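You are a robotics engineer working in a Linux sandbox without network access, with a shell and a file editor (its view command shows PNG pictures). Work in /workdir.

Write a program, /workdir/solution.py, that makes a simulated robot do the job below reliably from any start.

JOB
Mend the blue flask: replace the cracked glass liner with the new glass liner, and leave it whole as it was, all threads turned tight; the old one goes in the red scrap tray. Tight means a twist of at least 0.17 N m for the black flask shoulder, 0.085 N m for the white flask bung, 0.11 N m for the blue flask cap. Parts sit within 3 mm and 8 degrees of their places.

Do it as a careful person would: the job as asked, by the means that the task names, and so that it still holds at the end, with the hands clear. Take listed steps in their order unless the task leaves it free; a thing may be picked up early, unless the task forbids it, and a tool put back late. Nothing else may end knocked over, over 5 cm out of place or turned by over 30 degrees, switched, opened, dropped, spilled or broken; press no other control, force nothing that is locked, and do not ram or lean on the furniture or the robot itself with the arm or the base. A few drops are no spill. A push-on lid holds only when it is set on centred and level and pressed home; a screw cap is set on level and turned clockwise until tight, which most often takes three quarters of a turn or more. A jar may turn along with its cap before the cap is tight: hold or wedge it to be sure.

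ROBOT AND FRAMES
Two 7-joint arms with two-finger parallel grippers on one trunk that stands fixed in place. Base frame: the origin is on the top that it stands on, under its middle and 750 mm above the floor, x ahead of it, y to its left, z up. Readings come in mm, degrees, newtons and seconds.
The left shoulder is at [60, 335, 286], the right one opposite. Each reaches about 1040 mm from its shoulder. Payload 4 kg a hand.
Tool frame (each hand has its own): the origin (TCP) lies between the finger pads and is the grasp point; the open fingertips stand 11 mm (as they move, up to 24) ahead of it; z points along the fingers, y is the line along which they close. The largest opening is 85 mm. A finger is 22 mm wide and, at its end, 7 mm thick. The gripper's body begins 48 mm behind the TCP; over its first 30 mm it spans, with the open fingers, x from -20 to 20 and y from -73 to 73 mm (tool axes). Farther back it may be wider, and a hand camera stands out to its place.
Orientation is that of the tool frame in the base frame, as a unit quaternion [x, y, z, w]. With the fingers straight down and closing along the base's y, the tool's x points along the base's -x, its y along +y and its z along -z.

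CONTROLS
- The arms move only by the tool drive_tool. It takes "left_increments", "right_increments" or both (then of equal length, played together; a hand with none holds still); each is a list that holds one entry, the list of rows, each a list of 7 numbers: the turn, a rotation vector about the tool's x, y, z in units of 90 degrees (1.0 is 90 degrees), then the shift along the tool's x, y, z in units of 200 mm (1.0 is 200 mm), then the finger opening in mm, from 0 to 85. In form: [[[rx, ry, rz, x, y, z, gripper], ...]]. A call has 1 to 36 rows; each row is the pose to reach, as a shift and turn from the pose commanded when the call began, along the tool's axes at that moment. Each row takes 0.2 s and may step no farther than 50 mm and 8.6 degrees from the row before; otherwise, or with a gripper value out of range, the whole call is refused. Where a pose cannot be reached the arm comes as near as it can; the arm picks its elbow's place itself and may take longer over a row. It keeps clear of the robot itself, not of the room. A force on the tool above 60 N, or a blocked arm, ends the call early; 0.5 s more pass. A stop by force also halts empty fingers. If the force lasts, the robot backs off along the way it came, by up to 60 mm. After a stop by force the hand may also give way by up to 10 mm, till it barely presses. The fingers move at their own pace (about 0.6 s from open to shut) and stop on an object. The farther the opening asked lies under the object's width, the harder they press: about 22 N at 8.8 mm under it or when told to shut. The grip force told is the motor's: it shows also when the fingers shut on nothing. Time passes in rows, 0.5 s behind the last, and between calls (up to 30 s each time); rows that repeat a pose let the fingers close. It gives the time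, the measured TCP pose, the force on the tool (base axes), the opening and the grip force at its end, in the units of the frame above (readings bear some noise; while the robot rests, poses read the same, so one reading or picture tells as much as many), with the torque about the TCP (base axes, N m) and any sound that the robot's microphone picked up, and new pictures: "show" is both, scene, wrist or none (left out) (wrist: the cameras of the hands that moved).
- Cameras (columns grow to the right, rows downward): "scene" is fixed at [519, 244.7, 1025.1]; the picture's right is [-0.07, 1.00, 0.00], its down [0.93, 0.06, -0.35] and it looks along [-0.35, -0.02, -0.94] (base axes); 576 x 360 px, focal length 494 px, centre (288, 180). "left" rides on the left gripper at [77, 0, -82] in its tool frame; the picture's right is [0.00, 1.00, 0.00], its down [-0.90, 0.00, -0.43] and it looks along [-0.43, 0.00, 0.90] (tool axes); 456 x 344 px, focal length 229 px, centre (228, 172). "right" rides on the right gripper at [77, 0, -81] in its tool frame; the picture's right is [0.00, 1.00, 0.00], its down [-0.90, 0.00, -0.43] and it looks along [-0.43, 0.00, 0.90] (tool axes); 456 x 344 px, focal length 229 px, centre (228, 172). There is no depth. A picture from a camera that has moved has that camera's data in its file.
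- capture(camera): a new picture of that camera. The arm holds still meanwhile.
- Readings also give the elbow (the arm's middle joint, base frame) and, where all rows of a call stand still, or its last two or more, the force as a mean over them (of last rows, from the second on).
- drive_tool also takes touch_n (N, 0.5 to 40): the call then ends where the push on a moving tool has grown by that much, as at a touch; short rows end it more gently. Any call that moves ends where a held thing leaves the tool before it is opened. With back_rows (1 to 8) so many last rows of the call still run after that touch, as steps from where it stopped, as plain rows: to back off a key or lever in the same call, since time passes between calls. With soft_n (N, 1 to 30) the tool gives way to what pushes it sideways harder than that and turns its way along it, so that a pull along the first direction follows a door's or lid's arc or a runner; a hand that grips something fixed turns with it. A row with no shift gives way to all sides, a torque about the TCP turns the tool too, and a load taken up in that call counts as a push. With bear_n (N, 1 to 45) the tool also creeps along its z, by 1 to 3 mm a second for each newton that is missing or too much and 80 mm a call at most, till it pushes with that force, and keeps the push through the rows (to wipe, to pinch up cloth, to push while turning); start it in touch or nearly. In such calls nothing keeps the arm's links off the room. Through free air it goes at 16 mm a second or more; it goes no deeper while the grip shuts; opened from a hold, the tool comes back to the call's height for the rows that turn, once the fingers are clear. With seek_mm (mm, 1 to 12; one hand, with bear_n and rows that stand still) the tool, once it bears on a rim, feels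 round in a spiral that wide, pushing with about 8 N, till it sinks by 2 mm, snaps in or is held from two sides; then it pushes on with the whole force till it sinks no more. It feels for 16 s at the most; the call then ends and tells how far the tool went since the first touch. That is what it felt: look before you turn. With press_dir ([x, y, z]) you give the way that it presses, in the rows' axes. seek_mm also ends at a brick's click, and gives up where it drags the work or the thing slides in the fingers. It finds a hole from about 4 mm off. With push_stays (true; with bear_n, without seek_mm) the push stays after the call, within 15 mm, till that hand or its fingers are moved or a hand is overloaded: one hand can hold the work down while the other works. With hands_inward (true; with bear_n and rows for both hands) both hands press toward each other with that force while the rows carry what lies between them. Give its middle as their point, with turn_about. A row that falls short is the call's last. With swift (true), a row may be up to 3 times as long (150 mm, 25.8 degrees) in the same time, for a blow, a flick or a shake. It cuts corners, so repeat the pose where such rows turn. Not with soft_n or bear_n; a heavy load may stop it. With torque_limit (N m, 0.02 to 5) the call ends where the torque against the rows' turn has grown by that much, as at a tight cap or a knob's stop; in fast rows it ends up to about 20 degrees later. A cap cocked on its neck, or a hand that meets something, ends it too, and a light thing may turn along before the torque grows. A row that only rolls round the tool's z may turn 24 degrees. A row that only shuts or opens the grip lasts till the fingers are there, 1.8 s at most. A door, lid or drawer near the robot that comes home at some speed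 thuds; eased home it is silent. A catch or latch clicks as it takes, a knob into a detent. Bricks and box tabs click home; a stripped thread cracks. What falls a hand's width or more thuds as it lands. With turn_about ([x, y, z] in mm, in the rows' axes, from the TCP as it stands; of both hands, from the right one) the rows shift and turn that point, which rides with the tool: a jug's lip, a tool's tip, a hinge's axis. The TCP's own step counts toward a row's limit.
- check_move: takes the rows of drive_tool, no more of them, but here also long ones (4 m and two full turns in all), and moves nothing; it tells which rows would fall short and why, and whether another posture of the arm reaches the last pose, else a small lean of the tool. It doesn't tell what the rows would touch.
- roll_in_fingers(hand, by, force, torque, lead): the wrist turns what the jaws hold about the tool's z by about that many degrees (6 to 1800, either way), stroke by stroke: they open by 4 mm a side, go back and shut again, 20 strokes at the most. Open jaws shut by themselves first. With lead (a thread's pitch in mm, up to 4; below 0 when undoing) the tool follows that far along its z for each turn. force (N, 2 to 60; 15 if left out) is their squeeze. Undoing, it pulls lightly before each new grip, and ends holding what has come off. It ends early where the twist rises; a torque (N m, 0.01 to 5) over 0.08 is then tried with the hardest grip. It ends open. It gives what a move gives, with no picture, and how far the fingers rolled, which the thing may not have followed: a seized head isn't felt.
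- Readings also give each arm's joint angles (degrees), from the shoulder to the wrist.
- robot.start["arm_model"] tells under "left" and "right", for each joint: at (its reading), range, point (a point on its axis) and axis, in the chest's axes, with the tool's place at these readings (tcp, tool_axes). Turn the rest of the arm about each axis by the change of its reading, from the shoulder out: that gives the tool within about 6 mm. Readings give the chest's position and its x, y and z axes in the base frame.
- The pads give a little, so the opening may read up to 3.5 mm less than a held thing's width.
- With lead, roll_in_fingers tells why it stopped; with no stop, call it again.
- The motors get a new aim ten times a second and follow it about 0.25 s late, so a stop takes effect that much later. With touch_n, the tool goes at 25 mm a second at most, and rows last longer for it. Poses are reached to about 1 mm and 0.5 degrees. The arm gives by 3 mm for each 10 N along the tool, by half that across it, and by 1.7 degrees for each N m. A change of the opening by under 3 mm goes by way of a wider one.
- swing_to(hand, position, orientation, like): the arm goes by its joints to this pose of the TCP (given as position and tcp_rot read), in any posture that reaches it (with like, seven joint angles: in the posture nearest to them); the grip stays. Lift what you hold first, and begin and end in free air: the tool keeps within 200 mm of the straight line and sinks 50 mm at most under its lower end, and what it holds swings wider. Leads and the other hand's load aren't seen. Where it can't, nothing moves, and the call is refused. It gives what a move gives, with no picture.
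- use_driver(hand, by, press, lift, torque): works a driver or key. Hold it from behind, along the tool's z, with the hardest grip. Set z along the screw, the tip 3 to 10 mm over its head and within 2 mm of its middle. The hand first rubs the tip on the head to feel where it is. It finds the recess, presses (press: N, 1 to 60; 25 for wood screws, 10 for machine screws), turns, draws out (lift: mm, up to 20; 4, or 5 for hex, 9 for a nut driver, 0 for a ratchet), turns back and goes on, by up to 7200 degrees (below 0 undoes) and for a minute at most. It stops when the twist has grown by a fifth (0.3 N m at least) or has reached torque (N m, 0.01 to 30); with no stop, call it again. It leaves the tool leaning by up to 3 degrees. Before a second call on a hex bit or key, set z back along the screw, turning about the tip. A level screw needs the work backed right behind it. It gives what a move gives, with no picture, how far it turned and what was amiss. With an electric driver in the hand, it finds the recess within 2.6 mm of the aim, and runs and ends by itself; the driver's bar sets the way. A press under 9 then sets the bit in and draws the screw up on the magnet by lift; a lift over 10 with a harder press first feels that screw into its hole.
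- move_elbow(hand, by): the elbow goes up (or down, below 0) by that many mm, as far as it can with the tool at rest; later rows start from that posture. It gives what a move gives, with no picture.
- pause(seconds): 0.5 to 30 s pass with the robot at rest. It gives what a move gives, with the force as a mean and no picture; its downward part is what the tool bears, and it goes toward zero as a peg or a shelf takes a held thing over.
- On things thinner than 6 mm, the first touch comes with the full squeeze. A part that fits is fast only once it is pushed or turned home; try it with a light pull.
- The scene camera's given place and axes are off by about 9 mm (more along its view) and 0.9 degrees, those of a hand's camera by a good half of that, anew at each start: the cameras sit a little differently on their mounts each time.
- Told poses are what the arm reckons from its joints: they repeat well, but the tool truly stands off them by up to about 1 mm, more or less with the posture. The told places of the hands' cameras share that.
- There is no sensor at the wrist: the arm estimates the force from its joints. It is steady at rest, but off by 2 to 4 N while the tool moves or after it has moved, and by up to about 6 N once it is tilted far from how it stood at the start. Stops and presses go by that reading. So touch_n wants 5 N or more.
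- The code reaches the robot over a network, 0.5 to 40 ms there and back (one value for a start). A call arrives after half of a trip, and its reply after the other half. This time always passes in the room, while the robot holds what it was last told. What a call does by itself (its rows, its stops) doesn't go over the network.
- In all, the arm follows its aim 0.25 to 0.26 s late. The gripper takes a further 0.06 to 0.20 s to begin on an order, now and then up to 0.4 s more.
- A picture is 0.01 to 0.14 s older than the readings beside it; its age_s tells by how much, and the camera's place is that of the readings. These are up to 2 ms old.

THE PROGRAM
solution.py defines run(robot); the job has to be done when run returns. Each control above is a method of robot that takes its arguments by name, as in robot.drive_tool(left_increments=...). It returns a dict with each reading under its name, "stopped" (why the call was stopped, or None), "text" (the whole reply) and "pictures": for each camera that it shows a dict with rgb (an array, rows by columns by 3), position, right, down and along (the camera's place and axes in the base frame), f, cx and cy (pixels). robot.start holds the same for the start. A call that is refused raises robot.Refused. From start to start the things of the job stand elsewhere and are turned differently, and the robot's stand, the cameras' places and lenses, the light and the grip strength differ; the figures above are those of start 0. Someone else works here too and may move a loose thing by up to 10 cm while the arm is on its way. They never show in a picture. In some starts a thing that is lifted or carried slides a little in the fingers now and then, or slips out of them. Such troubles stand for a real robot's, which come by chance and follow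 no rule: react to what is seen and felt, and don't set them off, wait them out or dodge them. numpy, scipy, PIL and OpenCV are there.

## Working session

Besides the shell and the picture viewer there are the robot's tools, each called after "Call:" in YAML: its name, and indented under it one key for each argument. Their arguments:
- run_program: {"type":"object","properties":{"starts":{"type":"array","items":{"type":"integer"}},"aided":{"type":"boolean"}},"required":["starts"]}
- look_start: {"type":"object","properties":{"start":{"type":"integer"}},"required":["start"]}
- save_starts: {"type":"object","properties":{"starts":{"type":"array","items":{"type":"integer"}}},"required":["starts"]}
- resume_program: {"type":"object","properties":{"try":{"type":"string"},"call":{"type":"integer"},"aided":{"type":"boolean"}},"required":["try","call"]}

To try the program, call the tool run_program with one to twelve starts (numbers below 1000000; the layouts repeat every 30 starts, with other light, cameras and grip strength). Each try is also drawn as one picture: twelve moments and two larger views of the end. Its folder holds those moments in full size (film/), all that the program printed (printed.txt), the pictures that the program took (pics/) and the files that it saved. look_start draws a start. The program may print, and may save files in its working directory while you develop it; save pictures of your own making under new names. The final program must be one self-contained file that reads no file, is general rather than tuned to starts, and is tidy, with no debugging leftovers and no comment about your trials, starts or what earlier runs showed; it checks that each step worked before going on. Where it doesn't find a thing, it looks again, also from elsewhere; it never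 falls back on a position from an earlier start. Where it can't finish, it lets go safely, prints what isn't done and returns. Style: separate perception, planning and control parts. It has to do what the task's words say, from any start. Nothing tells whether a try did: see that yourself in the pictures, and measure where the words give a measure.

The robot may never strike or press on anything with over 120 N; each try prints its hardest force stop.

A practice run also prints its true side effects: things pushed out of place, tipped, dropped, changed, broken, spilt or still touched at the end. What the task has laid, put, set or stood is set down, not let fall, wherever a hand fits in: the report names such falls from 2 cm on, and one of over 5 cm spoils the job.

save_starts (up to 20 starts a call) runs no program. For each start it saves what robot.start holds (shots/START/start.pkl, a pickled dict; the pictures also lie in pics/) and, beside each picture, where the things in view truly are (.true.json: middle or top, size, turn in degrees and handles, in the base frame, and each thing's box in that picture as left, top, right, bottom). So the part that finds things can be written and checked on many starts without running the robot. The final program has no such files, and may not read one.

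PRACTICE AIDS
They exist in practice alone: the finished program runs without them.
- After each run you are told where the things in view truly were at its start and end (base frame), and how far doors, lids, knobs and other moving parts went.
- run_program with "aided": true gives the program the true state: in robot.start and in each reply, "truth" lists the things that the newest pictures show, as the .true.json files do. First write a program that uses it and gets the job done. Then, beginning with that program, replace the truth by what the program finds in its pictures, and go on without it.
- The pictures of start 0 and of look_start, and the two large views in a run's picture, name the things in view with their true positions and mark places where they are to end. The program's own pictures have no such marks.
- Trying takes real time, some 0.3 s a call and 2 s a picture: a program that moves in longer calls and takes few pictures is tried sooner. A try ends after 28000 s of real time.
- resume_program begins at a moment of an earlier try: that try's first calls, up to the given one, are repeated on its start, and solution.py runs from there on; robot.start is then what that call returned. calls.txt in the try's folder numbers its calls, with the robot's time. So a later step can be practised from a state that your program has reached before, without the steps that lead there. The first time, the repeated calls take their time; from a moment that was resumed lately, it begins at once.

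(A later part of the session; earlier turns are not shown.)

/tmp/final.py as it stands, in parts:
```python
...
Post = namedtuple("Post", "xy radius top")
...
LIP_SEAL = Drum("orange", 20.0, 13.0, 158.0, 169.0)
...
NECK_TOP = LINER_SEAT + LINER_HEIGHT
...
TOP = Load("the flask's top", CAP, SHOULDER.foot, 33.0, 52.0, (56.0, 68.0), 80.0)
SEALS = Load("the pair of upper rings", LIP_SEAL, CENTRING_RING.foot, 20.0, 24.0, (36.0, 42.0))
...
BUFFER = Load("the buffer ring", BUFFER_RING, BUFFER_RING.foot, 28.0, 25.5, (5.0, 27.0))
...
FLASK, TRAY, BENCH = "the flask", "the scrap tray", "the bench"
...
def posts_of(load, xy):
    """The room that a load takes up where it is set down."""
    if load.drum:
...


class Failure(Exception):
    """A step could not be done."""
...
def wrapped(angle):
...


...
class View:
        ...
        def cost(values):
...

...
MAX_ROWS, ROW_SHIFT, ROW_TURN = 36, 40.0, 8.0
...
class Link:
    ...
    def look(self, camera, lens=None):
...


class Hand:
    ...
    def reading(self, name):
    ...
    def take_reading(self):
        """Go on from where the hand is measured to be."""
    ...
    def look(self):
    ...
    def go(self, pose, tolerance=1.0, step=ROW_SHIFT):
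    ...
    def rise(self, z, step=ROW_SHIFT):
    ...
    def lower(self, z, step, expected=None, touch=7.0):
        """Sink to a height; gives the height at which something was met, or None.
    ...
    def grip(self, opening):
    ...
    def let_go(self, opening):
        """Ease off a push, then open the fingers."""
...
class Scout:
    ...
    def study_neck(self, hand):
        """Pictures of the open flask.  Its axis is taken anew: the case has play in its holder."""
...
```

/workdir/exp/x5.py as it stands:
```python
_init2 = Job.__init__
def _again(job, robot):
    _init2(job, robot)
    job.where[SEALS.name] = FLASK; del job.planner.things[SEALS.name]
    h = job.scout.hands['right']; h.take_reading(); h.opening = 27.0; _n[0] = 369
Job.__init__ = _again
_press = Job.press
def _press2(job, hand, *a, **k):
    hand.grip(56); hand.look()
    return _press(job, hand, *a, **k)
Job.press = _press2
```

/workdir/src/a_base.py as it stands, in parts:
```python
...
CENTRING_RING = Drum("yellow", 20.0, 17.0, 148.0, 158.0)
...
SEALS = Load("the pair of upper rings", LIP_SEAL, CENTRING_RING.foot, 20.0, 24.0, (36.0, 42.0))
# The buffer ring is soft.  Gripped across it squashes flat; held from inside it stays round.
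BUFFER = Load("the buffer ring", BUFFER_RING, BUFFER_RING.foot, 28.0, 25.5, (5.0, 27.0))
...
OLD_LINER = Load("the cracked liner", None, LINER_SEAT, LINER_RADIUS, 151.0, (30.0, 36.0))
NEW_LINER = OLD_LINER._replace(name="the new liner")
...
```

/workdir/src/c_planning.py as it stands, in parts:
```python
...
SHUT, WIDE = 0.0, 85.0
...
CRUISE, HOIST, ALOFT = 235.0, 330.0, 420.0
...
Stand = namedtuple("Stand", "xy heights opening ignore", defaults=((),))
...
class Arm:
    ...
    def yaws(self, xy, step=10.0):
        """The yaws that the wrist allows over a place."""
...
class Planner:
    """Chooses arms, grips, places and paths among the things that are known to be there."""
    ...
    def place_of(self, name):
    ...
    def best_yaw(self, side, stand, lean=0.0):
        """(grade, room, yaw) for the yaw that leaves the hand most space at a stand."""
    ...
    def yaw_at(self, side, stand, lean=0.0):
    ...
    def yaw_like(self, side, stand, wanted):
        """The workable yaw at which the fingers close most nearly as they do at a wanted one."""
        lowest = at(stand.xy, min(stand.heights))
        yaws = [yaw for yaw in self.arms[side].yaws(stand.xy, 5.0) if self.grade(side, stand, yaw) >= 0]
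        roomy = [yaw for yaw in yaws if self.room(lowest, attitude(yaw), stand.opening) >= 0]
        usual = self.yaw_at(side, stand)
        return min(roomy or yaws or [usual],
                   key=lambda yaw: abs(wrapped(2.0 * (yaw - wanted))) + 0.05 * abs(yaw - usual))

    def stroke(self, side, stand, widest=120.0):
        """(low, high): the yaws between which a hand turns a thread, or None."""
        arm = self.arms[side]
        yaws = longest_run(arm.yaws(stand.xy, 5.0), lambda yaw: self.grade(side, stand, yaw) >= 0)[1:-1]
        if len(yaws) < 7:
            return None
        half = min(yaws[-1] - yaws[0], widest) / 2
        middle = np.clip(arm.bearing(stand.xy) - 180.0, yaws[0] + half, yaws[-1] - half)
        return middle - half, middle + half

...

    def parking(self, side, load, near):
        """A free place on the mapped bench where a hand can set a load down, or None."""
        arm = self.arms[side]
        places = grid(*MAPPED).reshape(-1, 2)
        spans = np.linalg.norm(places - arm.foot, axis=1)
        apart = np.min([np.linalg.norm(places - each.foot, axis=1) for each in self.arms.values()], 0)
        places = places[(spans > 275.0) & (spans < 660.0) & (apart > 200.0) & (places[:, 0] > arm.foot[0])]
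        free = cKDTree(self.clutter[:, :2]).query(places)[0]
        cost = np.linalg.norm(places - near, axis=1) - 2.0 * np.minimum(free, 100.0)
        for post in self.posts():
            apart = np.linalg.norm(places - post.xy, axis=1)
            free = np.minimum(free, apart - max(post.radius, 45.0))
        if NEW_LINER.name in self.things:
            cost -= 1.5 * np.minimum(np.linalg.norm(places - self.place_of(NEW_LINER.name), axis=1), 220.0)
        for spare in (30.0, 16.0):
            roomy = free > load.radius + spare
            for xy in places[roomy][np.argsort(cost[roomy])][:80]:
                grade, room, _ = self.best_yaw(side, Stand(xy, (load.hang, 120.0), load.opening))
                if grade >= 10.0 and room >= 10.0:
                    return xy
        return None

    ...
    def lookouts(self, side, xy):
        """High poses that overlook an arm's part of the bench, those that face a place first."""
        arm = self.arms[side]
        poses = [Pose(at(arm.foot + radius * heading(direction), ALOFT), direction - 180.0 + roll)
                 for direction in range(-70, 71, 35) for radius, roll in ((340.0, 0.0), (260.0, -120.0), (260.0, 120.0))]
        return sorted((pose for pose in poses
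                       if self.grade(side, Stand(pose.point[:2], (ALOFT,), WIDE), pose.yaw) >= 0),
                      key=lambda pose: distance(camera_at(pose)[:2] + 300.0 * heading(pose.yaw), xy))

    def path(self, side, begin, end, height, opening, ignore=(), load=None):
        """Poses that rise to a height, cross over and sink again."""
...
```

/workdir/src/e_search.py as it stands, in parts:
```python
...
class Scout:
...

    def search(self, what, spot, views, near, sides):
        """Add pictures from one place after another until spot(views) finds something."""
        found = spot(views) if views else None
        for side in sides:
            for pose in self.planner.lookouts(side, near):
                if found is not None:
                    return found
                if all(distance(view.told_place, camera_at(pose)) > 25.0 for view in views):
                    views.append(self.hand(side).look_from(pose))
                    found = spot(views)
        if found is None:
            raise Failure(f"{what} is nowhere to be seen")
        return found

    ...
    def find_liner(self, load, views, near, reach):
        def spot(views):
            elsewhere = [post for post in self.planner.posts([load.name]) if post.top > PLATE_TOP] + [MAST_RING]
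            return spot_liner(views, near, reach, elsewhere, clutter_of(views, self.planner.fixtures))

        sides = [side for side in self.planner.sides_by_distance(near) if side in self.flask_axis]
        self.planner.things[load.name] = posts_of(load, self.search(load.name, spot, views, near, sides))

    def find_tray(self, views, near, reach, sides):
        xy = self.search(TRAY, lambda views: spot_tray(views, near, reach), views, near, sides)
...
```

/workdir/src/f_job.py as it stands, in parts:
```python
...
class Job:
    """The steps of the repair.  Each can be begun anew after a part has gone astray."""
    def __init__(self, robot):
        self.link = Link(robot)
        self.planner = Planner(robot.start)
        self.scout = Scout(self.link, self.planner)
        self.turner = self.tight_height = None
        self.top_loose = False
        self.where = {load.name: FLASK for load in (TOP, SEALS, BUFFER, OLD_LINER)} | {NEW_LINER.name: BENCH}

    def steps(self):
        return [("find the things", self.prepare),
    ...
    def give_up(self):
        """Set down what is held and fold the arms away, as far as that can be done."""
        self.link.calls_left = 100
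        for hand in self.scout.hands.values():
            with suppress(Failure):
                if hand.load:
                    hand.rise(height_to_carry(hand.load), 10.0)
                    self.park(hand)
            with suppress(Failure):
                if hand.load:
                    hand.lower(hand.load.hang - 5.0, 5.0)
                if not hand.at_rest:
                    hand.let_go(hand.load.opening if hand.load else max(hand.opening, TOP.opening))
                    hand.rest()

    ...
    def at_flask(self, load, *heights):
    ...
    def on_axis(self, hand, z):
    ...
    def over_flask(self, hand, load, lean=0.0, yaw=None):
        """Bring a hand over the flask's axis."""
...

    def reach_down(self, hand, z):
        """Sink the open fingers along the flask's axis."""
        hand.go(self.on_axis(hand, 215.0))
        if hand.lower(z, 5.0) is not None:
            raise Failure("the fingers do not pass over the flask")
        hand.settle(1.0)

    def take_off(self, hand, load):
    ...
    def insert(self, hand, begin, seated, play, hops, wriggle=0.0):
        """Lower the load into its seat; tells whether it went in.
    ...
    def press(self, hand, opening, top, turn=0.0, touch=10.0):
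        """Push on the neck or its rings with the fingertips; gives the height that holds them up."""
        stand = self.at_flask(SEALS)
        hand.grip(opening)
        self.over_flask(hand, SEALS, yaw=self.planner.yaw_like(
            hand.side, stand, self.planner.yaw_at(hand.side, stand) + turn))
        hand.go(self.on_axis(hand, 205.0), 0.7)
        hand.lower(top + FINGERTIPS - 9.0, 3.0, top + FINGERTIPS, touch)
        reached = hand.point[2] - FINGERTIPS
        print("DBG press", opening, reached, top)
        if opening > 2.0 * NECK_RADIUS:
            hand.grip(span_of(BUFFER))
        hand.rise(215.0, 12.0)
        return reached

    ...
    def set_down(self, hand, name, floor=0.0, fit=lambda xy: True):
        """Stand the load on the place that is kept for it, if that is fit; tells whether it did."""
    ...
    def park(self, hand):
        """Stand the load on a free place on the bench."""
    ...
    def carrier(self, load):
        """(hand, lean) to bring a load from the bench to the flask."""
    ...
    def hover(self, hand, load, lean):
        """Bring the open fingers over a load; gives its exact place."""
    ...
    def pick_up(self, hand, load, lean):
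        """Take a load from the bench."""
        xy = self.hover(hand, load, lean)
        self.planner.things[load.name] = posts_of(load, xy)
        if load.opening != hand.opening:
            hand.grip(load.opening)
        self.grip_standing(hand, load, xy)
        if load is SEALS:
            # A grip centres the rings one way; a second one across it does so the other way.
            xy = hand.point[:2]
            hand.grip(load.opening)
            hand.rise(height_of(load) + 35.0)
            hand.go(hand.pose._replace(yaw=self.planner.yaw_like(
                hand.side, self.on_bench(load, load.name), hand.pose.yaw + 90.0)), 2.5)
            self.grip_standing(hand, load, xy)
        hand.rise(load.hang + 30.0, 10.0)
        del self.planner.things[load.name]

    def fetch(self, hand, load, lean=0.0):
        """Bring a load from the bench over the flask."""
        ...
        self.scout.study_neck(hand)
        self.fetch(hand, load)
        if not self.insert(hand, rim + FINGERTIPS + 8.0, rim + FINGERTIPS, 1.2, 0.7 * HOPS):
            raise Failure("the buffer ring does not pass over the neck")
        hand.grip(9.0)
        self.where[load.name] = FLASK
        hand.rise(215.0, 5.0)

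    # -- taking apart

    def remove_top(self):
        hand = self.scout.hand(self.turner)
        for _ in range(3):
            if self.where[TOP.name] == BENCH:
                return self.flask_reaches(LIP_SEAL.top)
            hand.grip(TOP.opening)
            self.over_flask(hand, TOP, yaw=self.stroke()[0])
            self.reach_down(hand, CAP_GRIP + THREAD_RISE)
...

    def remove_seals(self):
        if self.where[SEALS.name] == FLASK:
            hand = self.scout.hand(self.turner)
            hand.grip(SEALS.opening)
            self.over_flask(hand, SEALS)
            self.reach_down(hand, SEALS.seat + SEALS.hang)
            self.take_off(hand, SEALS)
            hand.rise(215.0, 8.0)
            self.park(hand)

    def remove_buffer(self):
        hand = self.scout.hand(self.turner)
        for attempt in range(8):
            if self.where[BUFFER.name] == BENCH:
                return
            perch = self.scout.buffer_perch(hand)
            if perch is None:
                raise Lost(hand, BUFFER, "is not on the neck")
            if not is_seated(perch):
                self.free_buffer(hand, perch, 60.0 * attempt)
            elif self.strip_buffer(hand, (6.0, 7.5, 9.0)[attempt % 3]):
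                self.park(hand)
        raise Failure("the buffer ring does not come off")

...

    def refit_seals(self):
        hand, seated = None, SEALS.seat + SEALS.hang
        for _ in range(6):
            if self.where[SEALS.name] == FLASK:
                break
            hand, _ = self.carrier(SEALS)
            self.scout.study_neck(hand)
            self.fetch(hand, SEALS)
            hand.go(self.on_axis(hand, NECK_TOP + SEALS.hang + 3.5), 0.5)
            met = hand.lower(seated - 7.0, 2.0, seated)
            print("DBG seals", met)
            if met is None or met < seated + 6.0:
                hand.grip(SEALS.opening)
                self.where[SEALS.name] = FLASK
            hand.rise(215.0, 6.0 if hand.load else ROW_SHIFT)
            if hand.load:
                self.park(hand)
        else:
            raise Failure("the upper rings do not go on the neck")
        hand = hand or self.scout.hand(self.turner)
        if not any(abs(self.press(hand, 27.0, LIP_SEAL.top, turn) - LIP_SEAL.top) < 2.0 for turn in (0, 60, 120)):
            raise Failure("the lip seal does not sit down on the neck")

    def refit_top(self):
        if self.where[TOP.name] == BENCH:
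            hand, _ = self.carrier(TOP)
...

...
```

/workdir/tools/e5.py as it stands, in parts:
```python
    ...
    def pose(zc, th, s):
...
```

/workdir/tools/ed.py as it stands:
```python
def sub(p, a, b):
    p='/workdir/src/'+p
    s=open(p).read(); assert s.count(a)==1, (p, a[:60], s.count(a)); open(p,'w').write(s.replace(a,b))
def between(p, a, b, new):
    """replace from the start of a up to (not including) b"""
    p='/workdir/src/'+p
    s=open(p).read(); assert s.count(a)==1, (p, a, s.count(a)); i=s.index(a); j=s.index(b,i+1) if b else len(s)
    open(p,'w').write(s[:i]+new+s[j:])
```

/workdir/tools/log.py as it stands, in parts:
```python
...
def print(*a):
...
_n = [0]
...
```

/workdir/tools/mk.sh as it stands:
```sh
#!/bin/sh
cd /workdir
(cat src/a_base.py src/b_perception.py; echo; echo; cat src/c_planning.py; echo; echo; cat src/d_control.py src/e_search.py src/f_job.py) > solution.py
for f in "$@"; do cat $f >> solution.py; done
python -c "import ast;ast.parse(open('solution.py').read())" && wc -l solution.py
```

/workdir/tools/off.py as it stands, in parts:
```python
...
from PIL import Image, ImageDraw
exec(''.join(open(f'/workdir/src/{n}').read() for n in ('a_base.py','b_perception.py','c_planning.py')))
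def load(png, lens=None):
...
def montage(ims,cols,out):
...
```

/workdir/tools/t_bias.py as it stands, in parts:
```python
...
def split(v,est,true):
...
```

```bash
cd /workdir; PYTHONPATH=tools python - <<'EOF'
from ed import *
P,J='c_planning.py','f_job.py'
sub(P,"yaws(stand.xy, 5.0) if self.grade(side, stand, yaw) >= 0]","yaws(stand.xy, 5.0) if self.grade(side, stand, yaw) >= -1.5]")
sub(P,'''    def stroke(self, side, stand, widest=120.0):''','''    def can_cross(self, side, stand, yaw):
        """Whether there is room for a second grip across the one at a yaw."""
        return abs(wrapped(2.0 * (self.yaw_like(side, stand, yaw + 90.0) - yaw))) > 150.0

    def stroke(self, side, stand, widest=120.0):''')
sub(P,'''        for spare in (30.0, 16.0):
            roomy = free > load.radius + spare
            for xy in places[roomy][np.argsort(cost[roomy])][:80]:
                grade, room, _ = self.best_yaw(side, Stand(xy, (load.hang, 120.0), load.opening))
                if grade >= 10.0 and room >= 10.0:
                    return xy
''','''        for spare, crosswise in ((30.0, load is SEALS), (16.0, False)):
            roomy = free > load.radius + spare
            for xy in places[roomy][np.argsort(cost[roomy])][:80]:
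                stand = Stand(xy, (load.hang, 120.0), load.opening)
                grade, room, yaw = self.best_yaw(side, stand)
                if grade >= 10.0 and room >= 10.0 and (not crosswise or self.can_cross(side, stand, yaw)):
                    return xy
''')
sub(P,'''                 for direction in range(-70, 71, 35) for radius, roll in ((340.0, 0.0), (260.0, -120.0), (260.0, 120.0))]''',
'''                 for direction in range(-70, 71, 35)
                 for radius, roll in ((340.0, 0.0), (260.0, -120.0), (260.0, 120.0))]''')
sub(J,'''                    hand.let_go(hand.load.opening if hand.load else max(hand.opening, TOP.opening))
''','''                    hand.let_go(hand.load.opening if hand.load else hand.opening or TOP.opening)
''')
sub(J,'''    def reach_down(self, hand, z):''','''    def over_neck(self, hand, opening, turn):
        """Bring the fingers over the neck, turned from their usual yaw as far as there is room."""
        stand = self.at_flask(SEALS)
        hand.grip(opening)
        self.over_flask(hand, SEALS, yaw=self.planner.yaw_like(
            hand.side, stand, self.planner.yaw_at(hand.side, stand) + turn))

    def reach_down(self, hand, z):''')
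sub(J,'''        stand = self.at_flask(SEALS)
        hand.grip(opening)
        self.over_flask(hand, SEALS, yaw=self.planner.yaw_like(
            hand.side, stand, self.planner.yaw_at(hand.side, stand) + turn))
        hand.go(self.on_axis(hand, 205.0), 0.7)
''','''        self.over_neck(hand, opening, turn)
        hand.go(self.on_axis(hand, 205.0), 0.7)
''')
sub(J,'''    # -- taking apart
''','''    # -- the upper rings on the neck

    def slip_seals_on(self, hand):
        """Lower the pair of upper rings over the neck; where it catches, stand it back on the bench."""
        seated = SEALS.seat + SEALS.hang
        self.scout.study_neck(hand)
        self.fetch(hand, SEALS)
        hand.go(self.on_axis(hand, NECK_TOP + SEALS.hang + 3.5), 0.5)
        met = hand.lower(seated - 7.0, 2.0, seated)
        print("DBG seals", met)
        if met is None or met < seated + 6.0:
            hand.grip(SEALS.opening)
            self.where[SEALS.name] = FLASK
        hand.rise(215.0, 6.0 if hand.load else ROW_SHIFT)
        if hand.load:
            self.park(hand)

    def seat_lip_seal(self, hand):
        """Push the lip seal home, and tell whether it is.  A squeeze draws a cocked one off the rim."""
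        for turn in (None, 90.0, 0.0, 135.0, 45.0):
            if turn is not None:
                self.over_neck(hand, SEALS.opening + 8.0, turn)
                self.reach_down(hand, SEALS.seat + SEALS.hang)
                hand.grip(SHUT)
                print("DBG squeeze", hand.pose.yaw, hand.reading("grip_width"))
                hand.grip(SEALS.opening)
                hand.rise(215.0, 12.0)
            if abs(self.press(hand, 27.0, LIP_SEAL.top, turn or 0.0) - LIP_SEAL.top) < 2.0:
                return True
        return False

    # -- taking apart
''')
s=open('src/'+J).read(); a=s.index("    def refit_seals(self):"); b=s.index("    def refit_top(self):")
s=s[:a]+'''    def refit_seals(self):
        for _ in range(6):
            if self.where[SEALS.name] == BENCH:
                hand, _ = self.carrier(SEALS)
                self.slip_seals_on(hand)
            else:
                hand = self.scout.hand(self.turner)
            if self.where[SEALS.name] == FLASK and self.seat_lip_seal(hand):
                return
            self.remove_seals()
        raise Failure("the upper rings do not sit down on the neck")

'''+s[b:]
open('src/'+J,'w').write(s)
EOF
python tools/mkres.py 067 107 7 exp/x5.py
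cat > /tmp/park.py <<'EOF'
import sys,time; sys.path.insert(0,'tools')
from off import *
for f in sorted(glob.glob('runs/06[57]_start*/state1.pkl')):
    s=int(f.split('start')[1].split('/')[0])
    start=pickle.load(open(f'shots/{s%30}/start.pkl','rb'))
    st=pickle.load(open(f,'rb'))
    P=Planner(start); P.things={n:[Post(*p) for p in g] for n,g in st['things'].items()}; P.clutter=st['clutter'].astype(float)
    side=st['job']['turner']; old=P.place_of(SEALS.name); oldb=P.place_of(BUFFER.name)
    del P.things[SEALS.name], P.things[BUFFER.name]
    t=time.time(); xy=P.parking(side,SEALS,P.place_of(FLASK)); t=time.time()-t
    stand=Stand(xy,(24,114),56,(SEALS.name,)); y=P.yaw_at(side,stand); y2=P.yaw_like(side,stand,y+90)
    P.things[SEALS.name]=posts_of(SEALS,xy); b=P.parking(side,BUFFER,P.place_of(FLASK))
    print(s,side,old,xy,round(t,1),int(y),int(y2),int(abs(wrapped(2*(y2-y)))/2),oldb,b)
EOF
python /tmp/park.py
```

```text
1902 solution.py
resume at call 326
41 right [350. 108.] [ 326. -432.] 0.5 -80 -170 90 [ 326. -432.] None
44 right [266.  12.] [266.   0.] 2.0 -11 -126 65 [ 422. -444.] [ 422. -444.]
45 right [ 386. -396.] [ 398. -408.] 0.5 -253 -158 85 [ 314. -204.] [ 314. -204.]
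46 left [ 278. -108.] [ 278. -108.] 0.1 -373 -283 90 [326. -12.] [326. -12.]
49 left [326.  12.] [338.  24.] 0.2 -97 -187 90 [362. 120.] [362. 132.]
51 left [ 278. -132.] [ 278. -132.] 0.1 -134 -224 90 [170. -60.] [170. -60.]
52 right [110.  72.] [ 314. -192.] 2.1 -21 -101 80 [ 314. -192.] [ 362. -408.]
53 left [170. -72.] [170. -72.] 0.1 -124 -214 90 [302. -24.] [302. -24.]
54 right [326. 180.] [230. 216.] 0.9 -117 -177 60 [230. 204.] [326. 192.]
57 right [ 290. -144.] [ 290. -144.] 0.1 -241 -151 90 [326.  60.] [326.  60.]
59 left [290. -60.] [290. -60.] 0.1 -239 -329 90 [ 182. -132.] [ 182. -132.]
86 left [302. 648.] [290. 600.] 0.2 -220 -130 90 [194. 816.] [194. 816.]
100 right [302. -96.] [170.  24.] 0.1 -47 -137 90 [170.  48.] [314. -96.]
101 right [362. 120.] [362. 120.] 2.4 -13 6 20 [ 302. -120.] [ 302. -120.]
102 left [ 386. -168.] [ 386. -168.] 0.1 -236 -326 90 [302. -84.] [302. -84.]
103 right [ 338. -288.] [ 338. -288.] 0.1 -171 -81 90 [ 278. -156.] [ 278. -156.]
104 right [266.  12.] [266.  12.] 0.7 -21 -121 80 [ 398. -468.] [ 398. -468.]
105 right [266.  12.] [ 374. -408.] 1.0 -103 -193 89 [ 398. -396.] [266.  12.]
106 left [ 266. -108.] [ 266. -108.] 0.1 -144 -234 90 [326. -24.] [326. -24.]
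107 right [326.   0.] [278. -84.] 0.9 -131 -221 90 [266. -84.] [326.  12.]
108 left [302. 648.] [302. 648.] 0.1 -57 -142 85 [134. 792.] [134. 792.]
109 left [278. -36.] [338.  24.] 0.2 -97 -187 90 [362.  48.] None
110 left [ 278. -216.] [290.  72.] 0.2 -218 -308 90 [278.  72.] [158.  72.]
111 left [ 278. -132.] [ 278. -132.] 0.1 -154 -244 90 [170. -60.] [170. -60.]
```

```bash
cd /workdir; cat > /tmp/map.py <<'EOF'
import sys; sys.path.insert(0,'tools')
from off import *
ims=[]
for r in sys.argv[1:]:
    st=pickle.load(open(f'runs/{r}/state1.pkl','rb'))
    im=Image.new('RGB',(1500,560),'white'); d=ImageDraw.Draw(im)
    for x,y,_,h in st['clutter']:
        c=int(230-h*0.75); d.rectangle((750-y-6,560-x-6,750-y+6,560-x+6),fill=(c,c,c))
    for n,g in st['things'].items():
        for (x,y),rad,_ in g: d.ellipse((750-y-rad,560-x-rad,750-y+rad,560-x+rad),outline='red'); d.text((750-y,560-x),n[4:12],fill='blue')
    d.text((10,10),r+' '+st['job']['turner'],fill='yellow')
    ims.append(im.resize((1000,373)))
montage(ims,1,'/tmp/m.png')
EOF
python /tmp/map.py 065_start41 067_start101 067_start109 065_start49
```

```text
(no output)
```

View /tmp/m.png

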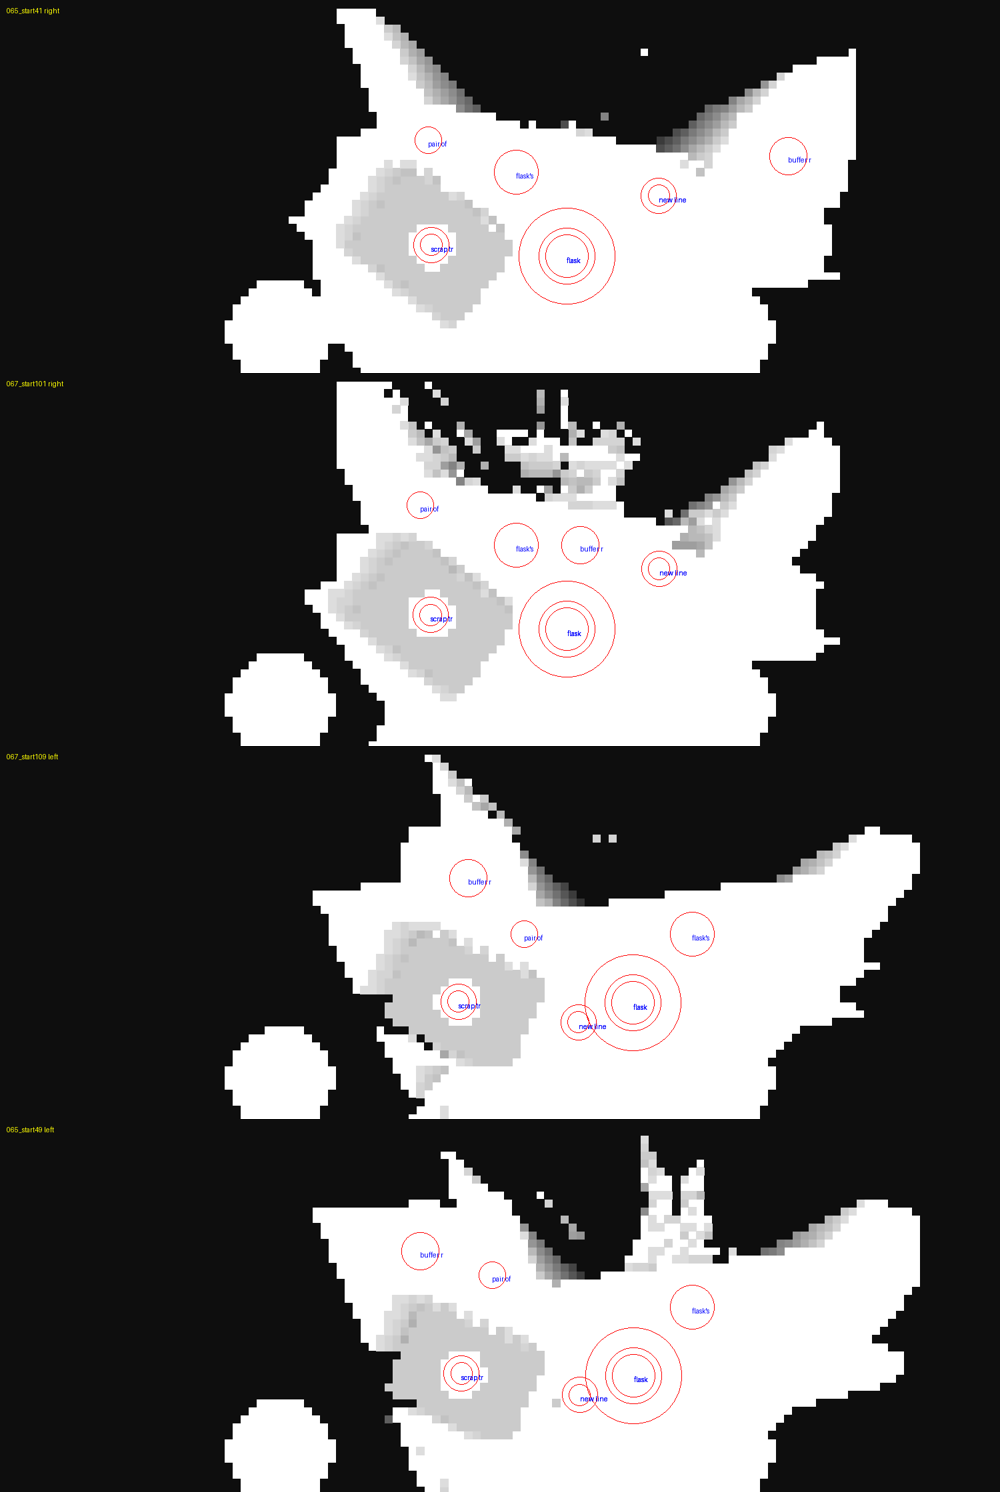

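```bash
cd /workdir; PYTHONPATH=tools python - <<'EOF'
from ed import *
P,S='c_planning.py','e_search.py'
sub(P,"yaw + 90.0) - yaw))) > 150.0","yaw + 90.0) - yaw))) > 145.0")
sub(P,'''    def parking(self, side, load, near):
        """A free place on the mapped bench where a hand can set a load down, or None."""
''','''    def parking(self, side, load, near, choosy=True):
        """A free place on the mapped bench where a hand can set a load down, or None."""
''')
sub(P,'''        for spare, crosswise in ((30.0, load is SEALS), (16.0, False)):
''','''        for spare, least in ((30.0, 10.0), (16.0, 10.0)) if choosy else ((16.0, 10.0), (10.0, 2.0)):
''')
sub(P,'''                if grade >= 10.0 and room >= 10.0 and (not crosswise or self.can_cross(side, stand, yaw)):
''','''                if min(grade, room) >= least and (load is not SEALS or not choosy or self.can_cross(side, stand, yaw)):
''')
sub(S,'''    def search(self, what, spot, views, near, sides):''','''    def search(self, what, spot, views, near, sides, last_resort=lambda: None):''')
sub(S,'''        if found is None:
            raise Failure(f"{what} is nowhere''','''        found = last_resort() if found is None else found
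        if found is None:
            raise Failure(f"{what} is nowhere''')
sub(S,'''        self.planner.things[load.name] = posts_of(
            load, self.search(f"a free place for {load.name}", spot, self.overview, unseen, [side]))
''','''        xy = self.search(f"a free place for {load.name}", spot, self.overview, unseen, [side],
                         lambda: self.planner.parking(side, load, near, choosy=False))
        self.planner.things[load.name] = posts_of(load, xy)
''')
EOF
python tools/mkres.py 067 107 7 exp/x5.py
```

```text
1904 solution.py
resume at call 326
```

Call:
resume_program:
  try: "067_start107"
  call: 369
  aided: true

```text
start 107: the program ran to its end; ended at 1324 s after 264 calls; force stops 0; side effects: none; picture: runs/068_start107/film.png
truly, at the start (base frame, mm): new glass liner middle [308.0, 428.0, 75.0], turned -46.0 degrees; black flask shoulder middle [175.0, 350.0, 146.0], turned 90.0 degrees; blue flask cap middle [175.0, 350.0, 171.0], turned 90.0 degrees; scrap tray top [228.0, 129.0, 4.0], turned 59.0 degrees; red scrap tray middle [228.0, 129.0, 18.0], turned 59.0 degrees; address label middle [144.0, -180.0, 75.0], turned 90.0 degrees; blue flask case middle [175.0, 350.0, 69.0], turned 90.0 degrees
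truly, at the end (base frame, mm): new glass liner middle [175.0, 350.0, 91.0], turned -163.0 degrees; green buffer ring middle [175.0, 350.0, 143.0], turned 108.0 degrees; yellow centring ring middle [304.0, -60.0, 5.0], turned 4.0 degrees; orange lip seal middle [274.0, -86.0, 6.0], turned 64.0 degrees; black flask shoulder middle [313.0, 275.0, 26.0], turned -84.0 degrees; blue flask cap middle [313.0, 275.0, 51.0], turned -84.0 degrees; cracked glass liner middle [227.0, 131.0, 79.0], turned 43.0 degrees; scrap tray top [228.0, 129.0, 4.0], turned 59.0 degrees
truly, parts that move: brown mailer right outer wall turns from 90 (shut) to 0 (open) degrees: 0 at the start, 0 to 0 on the way, 0 at the end; brown mailer right front ear turns from 90 (shut) to 0 (open) degrees: -0 at the start, -0 to -0 on the way, -0 at the end; brown mailer right wall top turns from 90 (shut) to 0 (open) degrees: 0 at the start, 0 to 0 on the way, 0 at the end; brown mailer right inner wall turns from 90 (shut) to 0 (open) degrees: 0 at the start, 0 to 0 on the way, 0 at the end; brown mailer front wall turns from 90 (shut) to 0 (open) degrees: 0 at the start, 0 to 0 on the way, 0 at the end; brown mailer right back ear turns from 90 (shut) to 0 (open) degrees: 0 at the start, 0 to 0 on the way, 0 at the end; brown mailer back wall turns from 90 (shut) to 0 (open) degrees: -0 at the start, -0 to -0 on the way, -0 at the end; brown mailer right lid wing turns from 90 (shut) to 0 (open) degrees: 0 at the start, 0 to 0 on the way, 0 at the end
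Looking again: the pair of upper rings is not between the fingers.
Looking again: the pair of upper rings is not between the fingers.
Looking again: the pair of upper rings is not between the fingers.
Looking again: the pair of upper rings is not between the fingers.
Looking again: the pair of upper rings is not between the fingers.
Looking again: the pair of upper rings is not between the fingers.
Stopped: a part keeps going astray. Not done: put the upper rings back; put the top back; screw the shoulder tight; make sure that the cap is tight.
```

```bash
cd /workdir; K='orange|yellow' W=150 tools/q.sh 068 107 369 500 | grep "look\|DBG\|TOUCH\|Look\|n=1 " | cut -c1-140 | head -120
```

```text
#370 [790.9] r n=1 p=[173.9,348.1,214.5] yaw=-120 F=[-1.3,-1.2,-1.2] w=56.1 e=[145,38,472]
#371 look right yellow:[175,350,153]y82t0 orange:[171,344,166]y83t30
#372 [792.1] r n=1 p=[173.9,348.1,214.5] yaw=-120 F=[-1.1,-1.4,-1.1] w=26.7 e=[145,38,472]
#376 [801.8] r n=8 t10 p=[174.1,349.0,199.1] yaw=-119 F=[-0.8,2.0,1.3] w=26.7 e=[146,36,473] TOUCH
#378 [804.9] r n=10 t10 p=[174.6,348.6,199.1] yaw=-120 F=[-0.4,0.2,2.0] w=26.7 e=[148,35,475] TOUCH
DBG press 27.0 175.6 169.0
#380 [807.3] r n=1 p=[174.2,347.9,213.9] yaw=-120 F=[0.0,0.3,-0.7] w=63.9 e=[142,41,466]
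#386 [823.3] r n=1 p=[174.1,348.1,173.6] yaw=-210 F=[-1.9,-1.3,3.0] w=45.9 e=[141,36,477]
DBG squeeze -209.53935938763055 45.9
#387 [824.2] r n=1 p=[173.9,348.5,171.5] yaw=-210 F=[0.2,-1.3,-0.1] w=56.7 e=[139,37,476]
#389 [826.5] r n=1 p=[174.2,348.2,214.5] yaw=-210 F=[-0.6,0.0,-0.3] w=56.7 e=[136,36,476]
#390 look right yellow:[176,350,153]y81t0 orange:[171,344,166]y82t33
#391 [827.6] r n=1 p=[174.3,348.2,214.5] yaw=-210 F=[-0.5,0.0,-0.4] w=26.7 e=[136,36,476]
DBG press 27.0 165.8 169.0
#396 [837.8] r n=1 p=[173.9,348.7,215.4] yaw=-210 F=[-0.8,0.8,-0.5] w=64.8 e=[135,40,471]
#400 [848.0] r n=1 p=[174.7,348.5,172.0] yaw=-120 F=[-2.5,0.4,1.0] w=40.0 e=[151,35,471]
DBG squeeze -119.53935938763055 40.0
#401 [849.1] r n=1 p=[174.7,348.5,171.8] yaw=-120 F=[-2.0,0.6,0.0] w=55.5 e=[151,35,471]
#403 [851.4] r n=1 p=[173.8,348.7,214.6] yaw=-120 F=[-0.4,-1.1,0.9] w=55.5 e=[144,37,473]
#404 look right yellow:[176,351,153]y81t0 orange:[171,342,164]y83t43
#405 [852.4] r n=1 p=[173.8,348.7,214.6] yaw=-120 F=[-0.5,-0.9,1.0] w=26.7 e=[144,37,473]
#408 [860.8] r n=8 t10 p=[174.3,349.5,199.1] yaw=-120 F=[-1.0,-0.2,1.3] w=27.3 e=[145,40,468] TOUCH
#410 [863.8] r n=10 t10 p=[173.8,348.2,198.5] yaw=-119 F=[-1.9,-0.1,2.5] w=27.3 e=[146,34,478] TOUCH
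DBG press 27.0 175.0 169.0
#412 [866.0] r n=1 p=[174.5,347.9,214.7] yaw=-120 F=[0.3,-0.3,-0.4] w=63.5 e=[142,38,473]
#417 [880.4] r n=1 p=[174.6,347.9,172.5] yaw=-164 F=[0.5,0.3,0.4] w=45.9 e=[142,37,475]
DBG squeeze -164.53935938763055 45.9
#418 [881.6] r n=1 p=[174.7,347.8,171.9] yaw=-164 F=[0.0,0.9,-0.1] w=56.7 e=[142,36,474]
#420 [883.8] r n=1 p=[174.4,348.2,215.2] yaw=-165 F=[-1.0,0.0,0.5] w=56.7 e=[138,37,474]
#421 look right yellow:[176,351,153]y80t0 orange:[170,342,164]y85t43
#422 [885.0] r n=1 p=[174.4,348.2,215.2] yaw=-165 F=[-1.0,-0.1,0.6] w=26.7 e=[138,37,474]
#426 [893.9] r n=8 t10 p=[174.9,349.0,196.7] yaw=-164 F=[-1.9,-0.5,1.3] w=26.7 e=[139,36,474] TOUCH
#428 [897.0] r n=9 t10 p=[174.3,348.5,196.3] yaw=-165 F=[-1.4,-0.9,1.5] w=26.7 e=[139,37,475] TOUCH
DBG press 27.0 172.8 169.0
#430 [899.2] r n=1 p=[173.5,347.6,214.8] yaw=-164 F=[-0.8,1.3,0.6] w=64.8 e=[137,38,472]
#434 [912.7] r n=1 p=[173.5,347.8,173.7] yaw=-224 F=[-1.7,-0.6,3.3] w=46.8 e=[135,36,479]
DBG squeeze -224.53935938763055 46.8
#435 [913.6] r n=1 p=[173.5,347.9,171.4] yaw=-224 F=[-2.2,0.1,1.1] w=56.1 e=[135,36,479]
#437 [915.9] r n=1 p=[173.5,347.9,214.6] yaw=-224 F=[-1.6,0.5,-0.2] w=56.1 e=[133,38,475]
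#438 look right yellow:[175,351,153]y80t0 orange:[171,342,164]y81t42
#439 [917.1] r n=1 p=[173.5,347.9,214.6] yaw=-224 F=[-1.5,0.5,-0.6] w=26.7 e=[133,38,475]
DBG press 27.0 165.9 169.0
#446 [929.2] r n=1 p=[174.3,348.2,215.1] yaw=-225 F=[-0.5,1.9,-0.5] w=56.1 e=[131,41,471]
#450 [940.2] r n=1 p=[174.3,348.3,173.6] yaw=-120 F=[-0.9,-0.7,1.9] w=39.1 e=[146,36,474]
#453 [953.6] r n=15 t7 p=[277.6,-84.6,30.1] yaw=-132 F=[-0.7,0.6,0.2] w=39.1 e=[230,-171,637] TOUCH
#455 [956.6] r n=9 t7 p=[278.3,-83.1,24.8] yaw=-132 F=[-1.2,1.5,-0.5] w=39.1 e=[233,-168,634] TOUCH
#457 [959.1] r n=6 t7 p=[277.0,-84.7,24.5] yaw=-131 F=[-0.9,0.0,0.7] w=39.1 e=[232,-168,633] TOUCH
DBG set down the pair of upper rings 24.5 24.0
#458 [960.1] r n=1 p=[277.0,-84.8,24.4] yaw=-131 F=[-1.1,0.0,-0.1] w=56.4 e=[232,-168,633]
#460 [963.0] r n=1 p=[278.1,-84.7,235.0] yaw=-132 F=[-0.8,-1.5,-0.7] w=56.4 e=[111,-298,701]
#462 look right yellow:[279,-82,5]y65t0 orange:[272,-90,15]y66t31
#464 look right
#466 look right
DBG neck [174.21189903 348.89172714]
#467 [979.7] r n=1 p=[174.4,348.0,236.0] yaw=-220 tilt=1.5 F=[-1.3,0.7,-0.3] w=56.4 e=[132,34,482]
#470 look right yellow:[279,-82,5]y65t0 orange:[272,-90,15]y66t31
#472 look right yellow:[279,-82,5]y65t0 orange:[272,-90,15]y66t31
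DBG hover the pair of upper rings [270.1 -93.1] None
#475 [991.9] r n=1 p=[270.4,-93.4,24.2] yaw=-131 F=[-2.1,-1.2,-0.2] w=38.8 e=[245,-182,633]
#476 [993.0] r n=1 p=[270.4,-93.4,24.2] yaw=-131 F=[-2.3,-1.3,-0.3] w=56.1 e=[245,-182,633]
#480 [1000.3] r n=7 t7 p=[271.0,-94.4,29.6] yaw=-222 F=[-0.4,-1.0,2.3] w=56.1 e=[200,-151,640] TOUCH
#482 [1002.7] r n=5 t7 p=[270.8,-92.7,29.6] yaw=-222 F=[0.3,-1.8,0.9] w=56.1 e=[200,-151,640] TOUCH
Looking again: the pair of upper rings is not between the fingers.
#483 [1003.5] r n=1 p=[270.4,-92.5,29.4] yaw=-222 F=[0.9,-2.8,1.7] w=56.4 e=[199,-151,640]
#485 [1006.1] r n=1 p=[270.4,-93.1,234.6] yaw=-221 F=[-1.1,0.0,-1.0] w=56.1 e=[87,-291,703]
#487 look right yellow:[280,-82,5]y63t0 orange:[272,-91,14]y65t27
#489 look right yellow:[280,-82,5]y63t0 orange:[272,-91,14]y65t27
#491 look right yellow:[280,-82,5]y63t0 orange:[272,-91,14]y65t27
#492 [1024.0] r n=1 p=[271.6,-91.3,329.0] yaw=-2 F=[-0.1,0.5,0.3] w=56.1 e=[71,-323,705]
#495 look right yellow:[280,-82,5]y63t0 orange:[272,-91,14]y65t27
#497 look right
#499 look right
DBG neck [174.20640335 349.01364114]
#500 [1045.2] r n=1 p=[173.7,349.7,232.6] yaw=-219 tilt=1.1 F=[-1.4,-1.6,-0.8] w=56.1 e=[125,41,473]
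```

```bash
cd /workdir; python - <<'EOF'
import sys; sys.path.insert(0,'tools')
from off import *
fs=sorted(glob.glob('runs/068_start107/pics/*.png')); print(len(fs), fs[:10])
ims=[Image.open(f).convert('RGB') for f in fs if 'right' in f][:9]
montage(ims,3,'/tmp/m.png')
EOF
```

```text
53 ['runs/068_start107/pics/420_right.png', 'runs/068_start107/pics/440_right.png', 'runs/068_start107/pics/454_right.png', 'runs/068_start107/pics/472_right.png', 'runs/068_start107/pics/489_right.png', 'runs/068_start107/pics/515_right.png', 'runs/068_start107/pics/517_right.png', 'runs/068_start107/pics/519_right.png', 'runs/068_start107/pics/523_right.png', 'runs/068_start107/pics/525_right.png']
```

View /tmp/m.png

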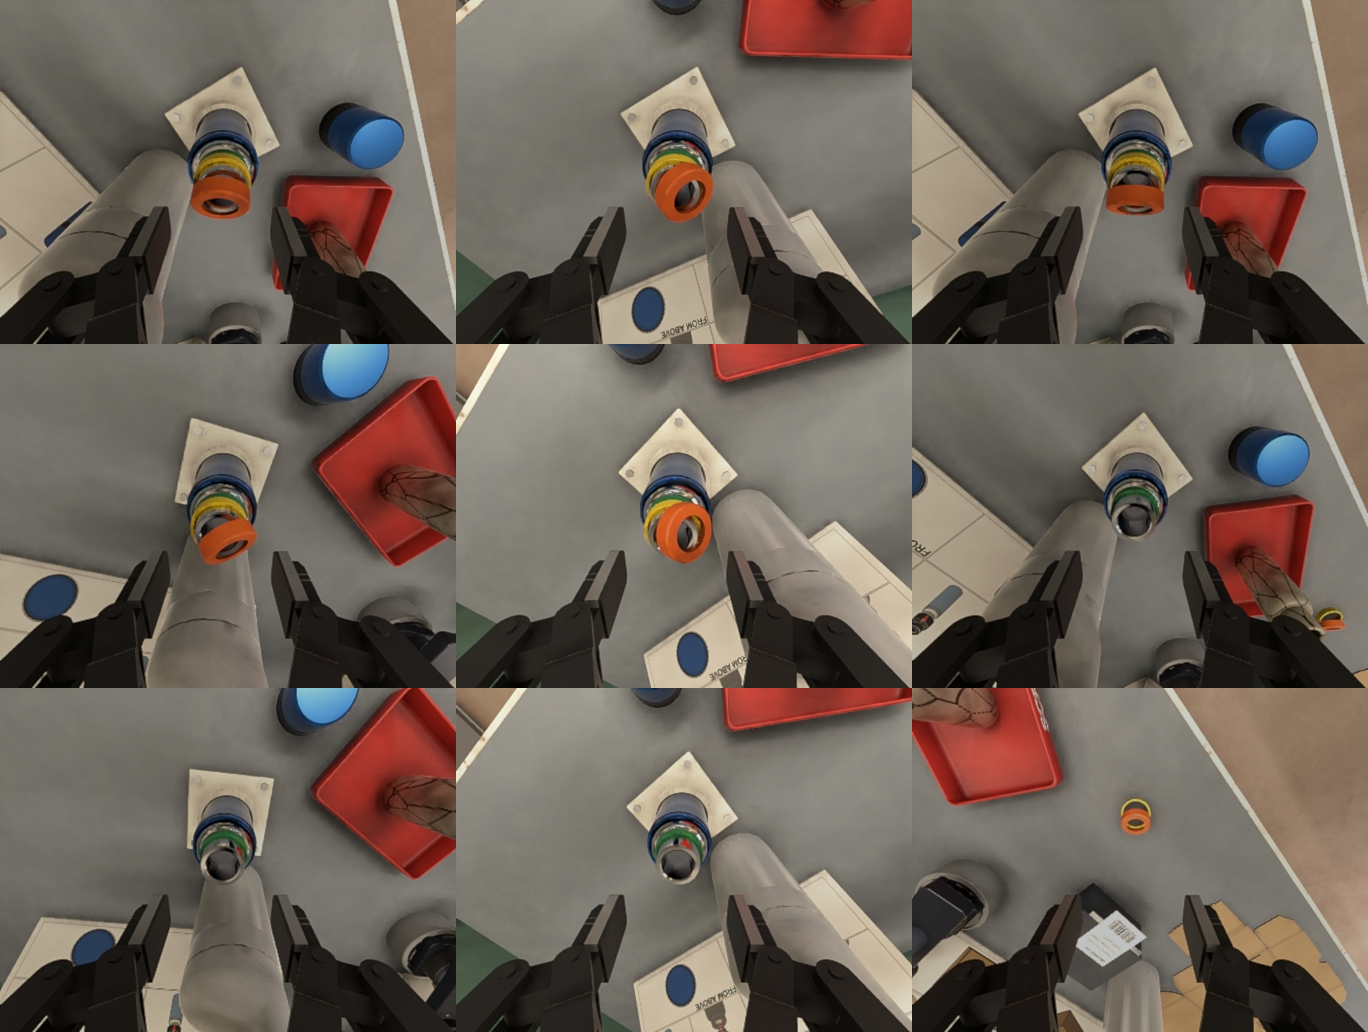

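```bash
cd /workdir; PYTHONPATH=tools python - <<'EOF'
from ed import *
A,J='a_base.py','f_job.py'
sub(A,'''# The buffer ring is soft.''','''SEAL_ALONE = SEALS._replace(name="the lip seal", seat=LIP_SEAL.foot)
# The buffer ring is soft.''')
sub(J,'''        self.where = {load.name: FLASK for load in (TOP, SEALS, BUFFER, OLD_LINER)} | {NEW_LINER.name: BENCH}
''','''        self.where = {load.name: FLASK for load in (TOP, SEALS, BUFFER, OLD_LINER)}
        self.where.update({NEW_LINER.name: BENCH, SEAL_ALONE.name: SEALS.name})
''')
sub(J,'''        if load is SEALS:
''','''        if load.drum is LIP_SEAL:
''')
s=open('src/'+J).read()
a=s.index("    def seat_lip_seal(self, hand):"); b=s.index("    # -- taking apart")
s=s[:a]+'''    def lift_seals_off(self, hand, load):
        """Put the upper rings, or the lip seal alone, from the neck on the bench."""
        self.over_neck(hand, load.opening)
        self.reach_down(hand, load.seat + load.hang)
        self.take_off(hand, load)
        hand.rise(215.0, 8.0)
        self.park(hand)

    def restack_seals(self, hand):
        """Lay the centring ring on the bench and the lip seal on it, so that the one leads the other."""
        if self.where[SEALS.name] == FLASK:
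            self.lift_seals_off(hand, SEALS)
        xy = self.hover(hand, SEALS._replace(drum=CENTRING_RING), 0.0)
        self.planner.things[SEALS.name] = posts_of(SEALS, xy)
        hand.rise(CRUISE)
        self.pick_up(hand, SEAL_ALONE, 0.0)
        if not self.set_down(hand, SEALS.name, CENTRING_RING.top - CENTRING_RING.foot):
            raise Failure("the lip seal cannot be laid on the centring ring")
        self.where[SEAL_ALONE.name] = SEALS.name

'''+s[b:]
a=s.index("    def remove_seals(self):"); b=s.index("    def remove_buffer(self):")
s=s[:a]+'''    def remove_seals(self):
        if self.where[SEALS.name] == FLASK:
            self.lift_seals_off(self.scout.hand(self.turner), SEALS)

'''+s[b:]
a=s.index("    def refit_seals(self):"); b=s.index("    def refit_top(self):")
s=s[:a]+'''    def refit_seals(self):
        hand = self.carrier(SEALS)[0] if self.where[SEALS.name] == BENCH else self.scout.hand(self.turner)
        for _ in range(6):
            if self.where[SEAL_ALONE.name] == BENCH:
                self.restack_seals(hand)
            if self.where[SEALS.name] == BENCH:
                self.slip_seals_on(hand)
            if self.where[SEALS.name] == FLASK:
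                if any(abs(self.press(hand, 27.0, LIP_SEAL.top) - LIP_SEAL.top) < 2.0 for _ in range(2)):
                    return
                self.lift_seals_off(hand, SEAL_ALONE)
        raise Failure("the upper rings do not sit down on the neck")

'''+s[b:]
s=s.replace("def over_neck(self, hand, opening, turn):","def over_neck(self, hand, opening, turn=0.0):")
open('src/'+J,'w').write(s)
sub('c_planning.py','''                if min(grade, room) >= least and (load is not SEALS or not choosy or self.can_cross(side, stand, yaw)):
''','''                if min(grade, room) >= least and (not crosswise or self.can_cross(side, stand, yaw)):
''')
sub('c_planning.py','''        for spare, least in ((30.0''','''        crosswise = choosy and load.drum is LIP_SEAL
        for spare, least in ((30.0''')
EOF
cat > exp/x5.py <<'EOF'
_init2 = Job.__init__
def _again(job, robot):
    _init2(job, robot)
    job.where[SEAL_ALONE.name] = SEALS.name
    job.where[SEALS.name] = FLASK; del job.planner.things[SEALS.name]
    h = job.scout.hands['right']; h.take_reading(); h.opening = 27.0; _n[0] = 369
    job.link.calls_left = 135
    job.give_up = lambda: None
    press = job.press; count = [0]
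    def quick(hand, *a, **k):
        count[0] += 1
        if count[0] <= 2: return 176.0
        r = press(hand, *a, **k); hand.grip(56); hand.look(); return r
    job.press = quick
Job.__init__ = _again
_st2 = Job.steps
Job.steps = lambda job: _st2(job)[:1]
EOF
python tools/mkres.py 067 107 7 exp/x5.py
```

```text
1908 solution.py
resume at call 326
```

Call:
resume_program:
  try: "067_start107"
  call: 369
  aided: true

```text
start 107: the program ran to its end; ended at 790 s after 0 calls; force stops 0; side effects: none; picture: runs/069_start107/film.png
truly, at the start (base frame, mm): new glass liner middle [308.0, 428.0, 75.0], turned -46.0 degrees; black flask shoulder middle [175.0, 350.0, 146.0], turned 90.0 degrees; blue flask cap middle [175.0, 350.0, 171.0], turned 90.0 degrees; scrap tray top [228.0, 129.0, 4.0], turned 59.0 degrees; red scrap tray middle [228.0, 129.0, 18.0], turned 59.0 degrees; address label middle [144.0, -180.0, 75.0], turned 90.0 degrees; blue flask case middle [175.0, 350.0, 69.0], turned 90.0 degrees
truly, at the end (base frame, mm): new glass liner middle [175.0, 349.0, 91.0], turned -165.0 degrees; green buffer ring middle [176.0, 350.0, 143.0], turned 104.0 degrees; yellow centring ring middle [175.0, 350.0, 153.0], turned 82.0 degrees; orange lip seal middle [171.0, 344.0, 166.0], turned 83.0 degrees; black flask shoulder middle [313.0, 275.0, 26.0], turned -84.0 degrees; blue flask cap middle [313.0, 275.0, 51.0], turned -84.0 degrees; cracked glass liner middle [227.0, 131.0, 79.0], turned 43.0 degrees; scrap tray top [228.0, 129.0, 4.0], turned 59.0 degrees; blue flask case middle [175.0, 349.0, 69.0], turned 100.0 degrees; red scrap tray middle [228.0, 129.0, 18.0], turned 59.0 degrees; flask leaflet middle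 [-131.0, 444.0, 133.0], turned 91.0 degrees
Stopped: Can't get local object '_again.<locals>.<lambda>'. Not done: put the upper rings back.
```

```bash
cd /workdir; K='orange|yellow' W=150 tools/q.sh 069 107 369 600 | grep "look\|DBG\|TOUCH\|Look\|n=1 \|Stop" | cut -c1-140 | head -120
```

```text
(no output)
```

```bash
cd /workdir; cat > exp/x5.py <<'EOF'
_init2 = Job.__init__
def _again(job, robot):
    _init2(job, robot)
    job.where[SEAL_ALONE.name] = SEALS.name
    job.where[SEALS.name] = FLASK; del job.planner.things[SEALS.name]
    h = job.scout.hands['right']; h.take_reading(); h.opening = 27.0; _n[0] = 369
    job.link.calls_left = 135
Job.__init__ = _again
Job.give_up = lambda job: None
_press = Job.press; _count = [0]
def _quick(job, hand, *a, **k):
    _count[0] += 1
    if _count[0] <= 2: return 176.0
    r = _press(job, hand, *a, **k); hand.grip(56); hand.look(); return r
Job.press = _quick
_st2 = Job.steps
Job.steps = lambda job: _st2(job)[:1]
EOF
python tools/mkres.py 067 107 7 exp/x5.py
```

```text
1908 solution.py
resume at call 326
```

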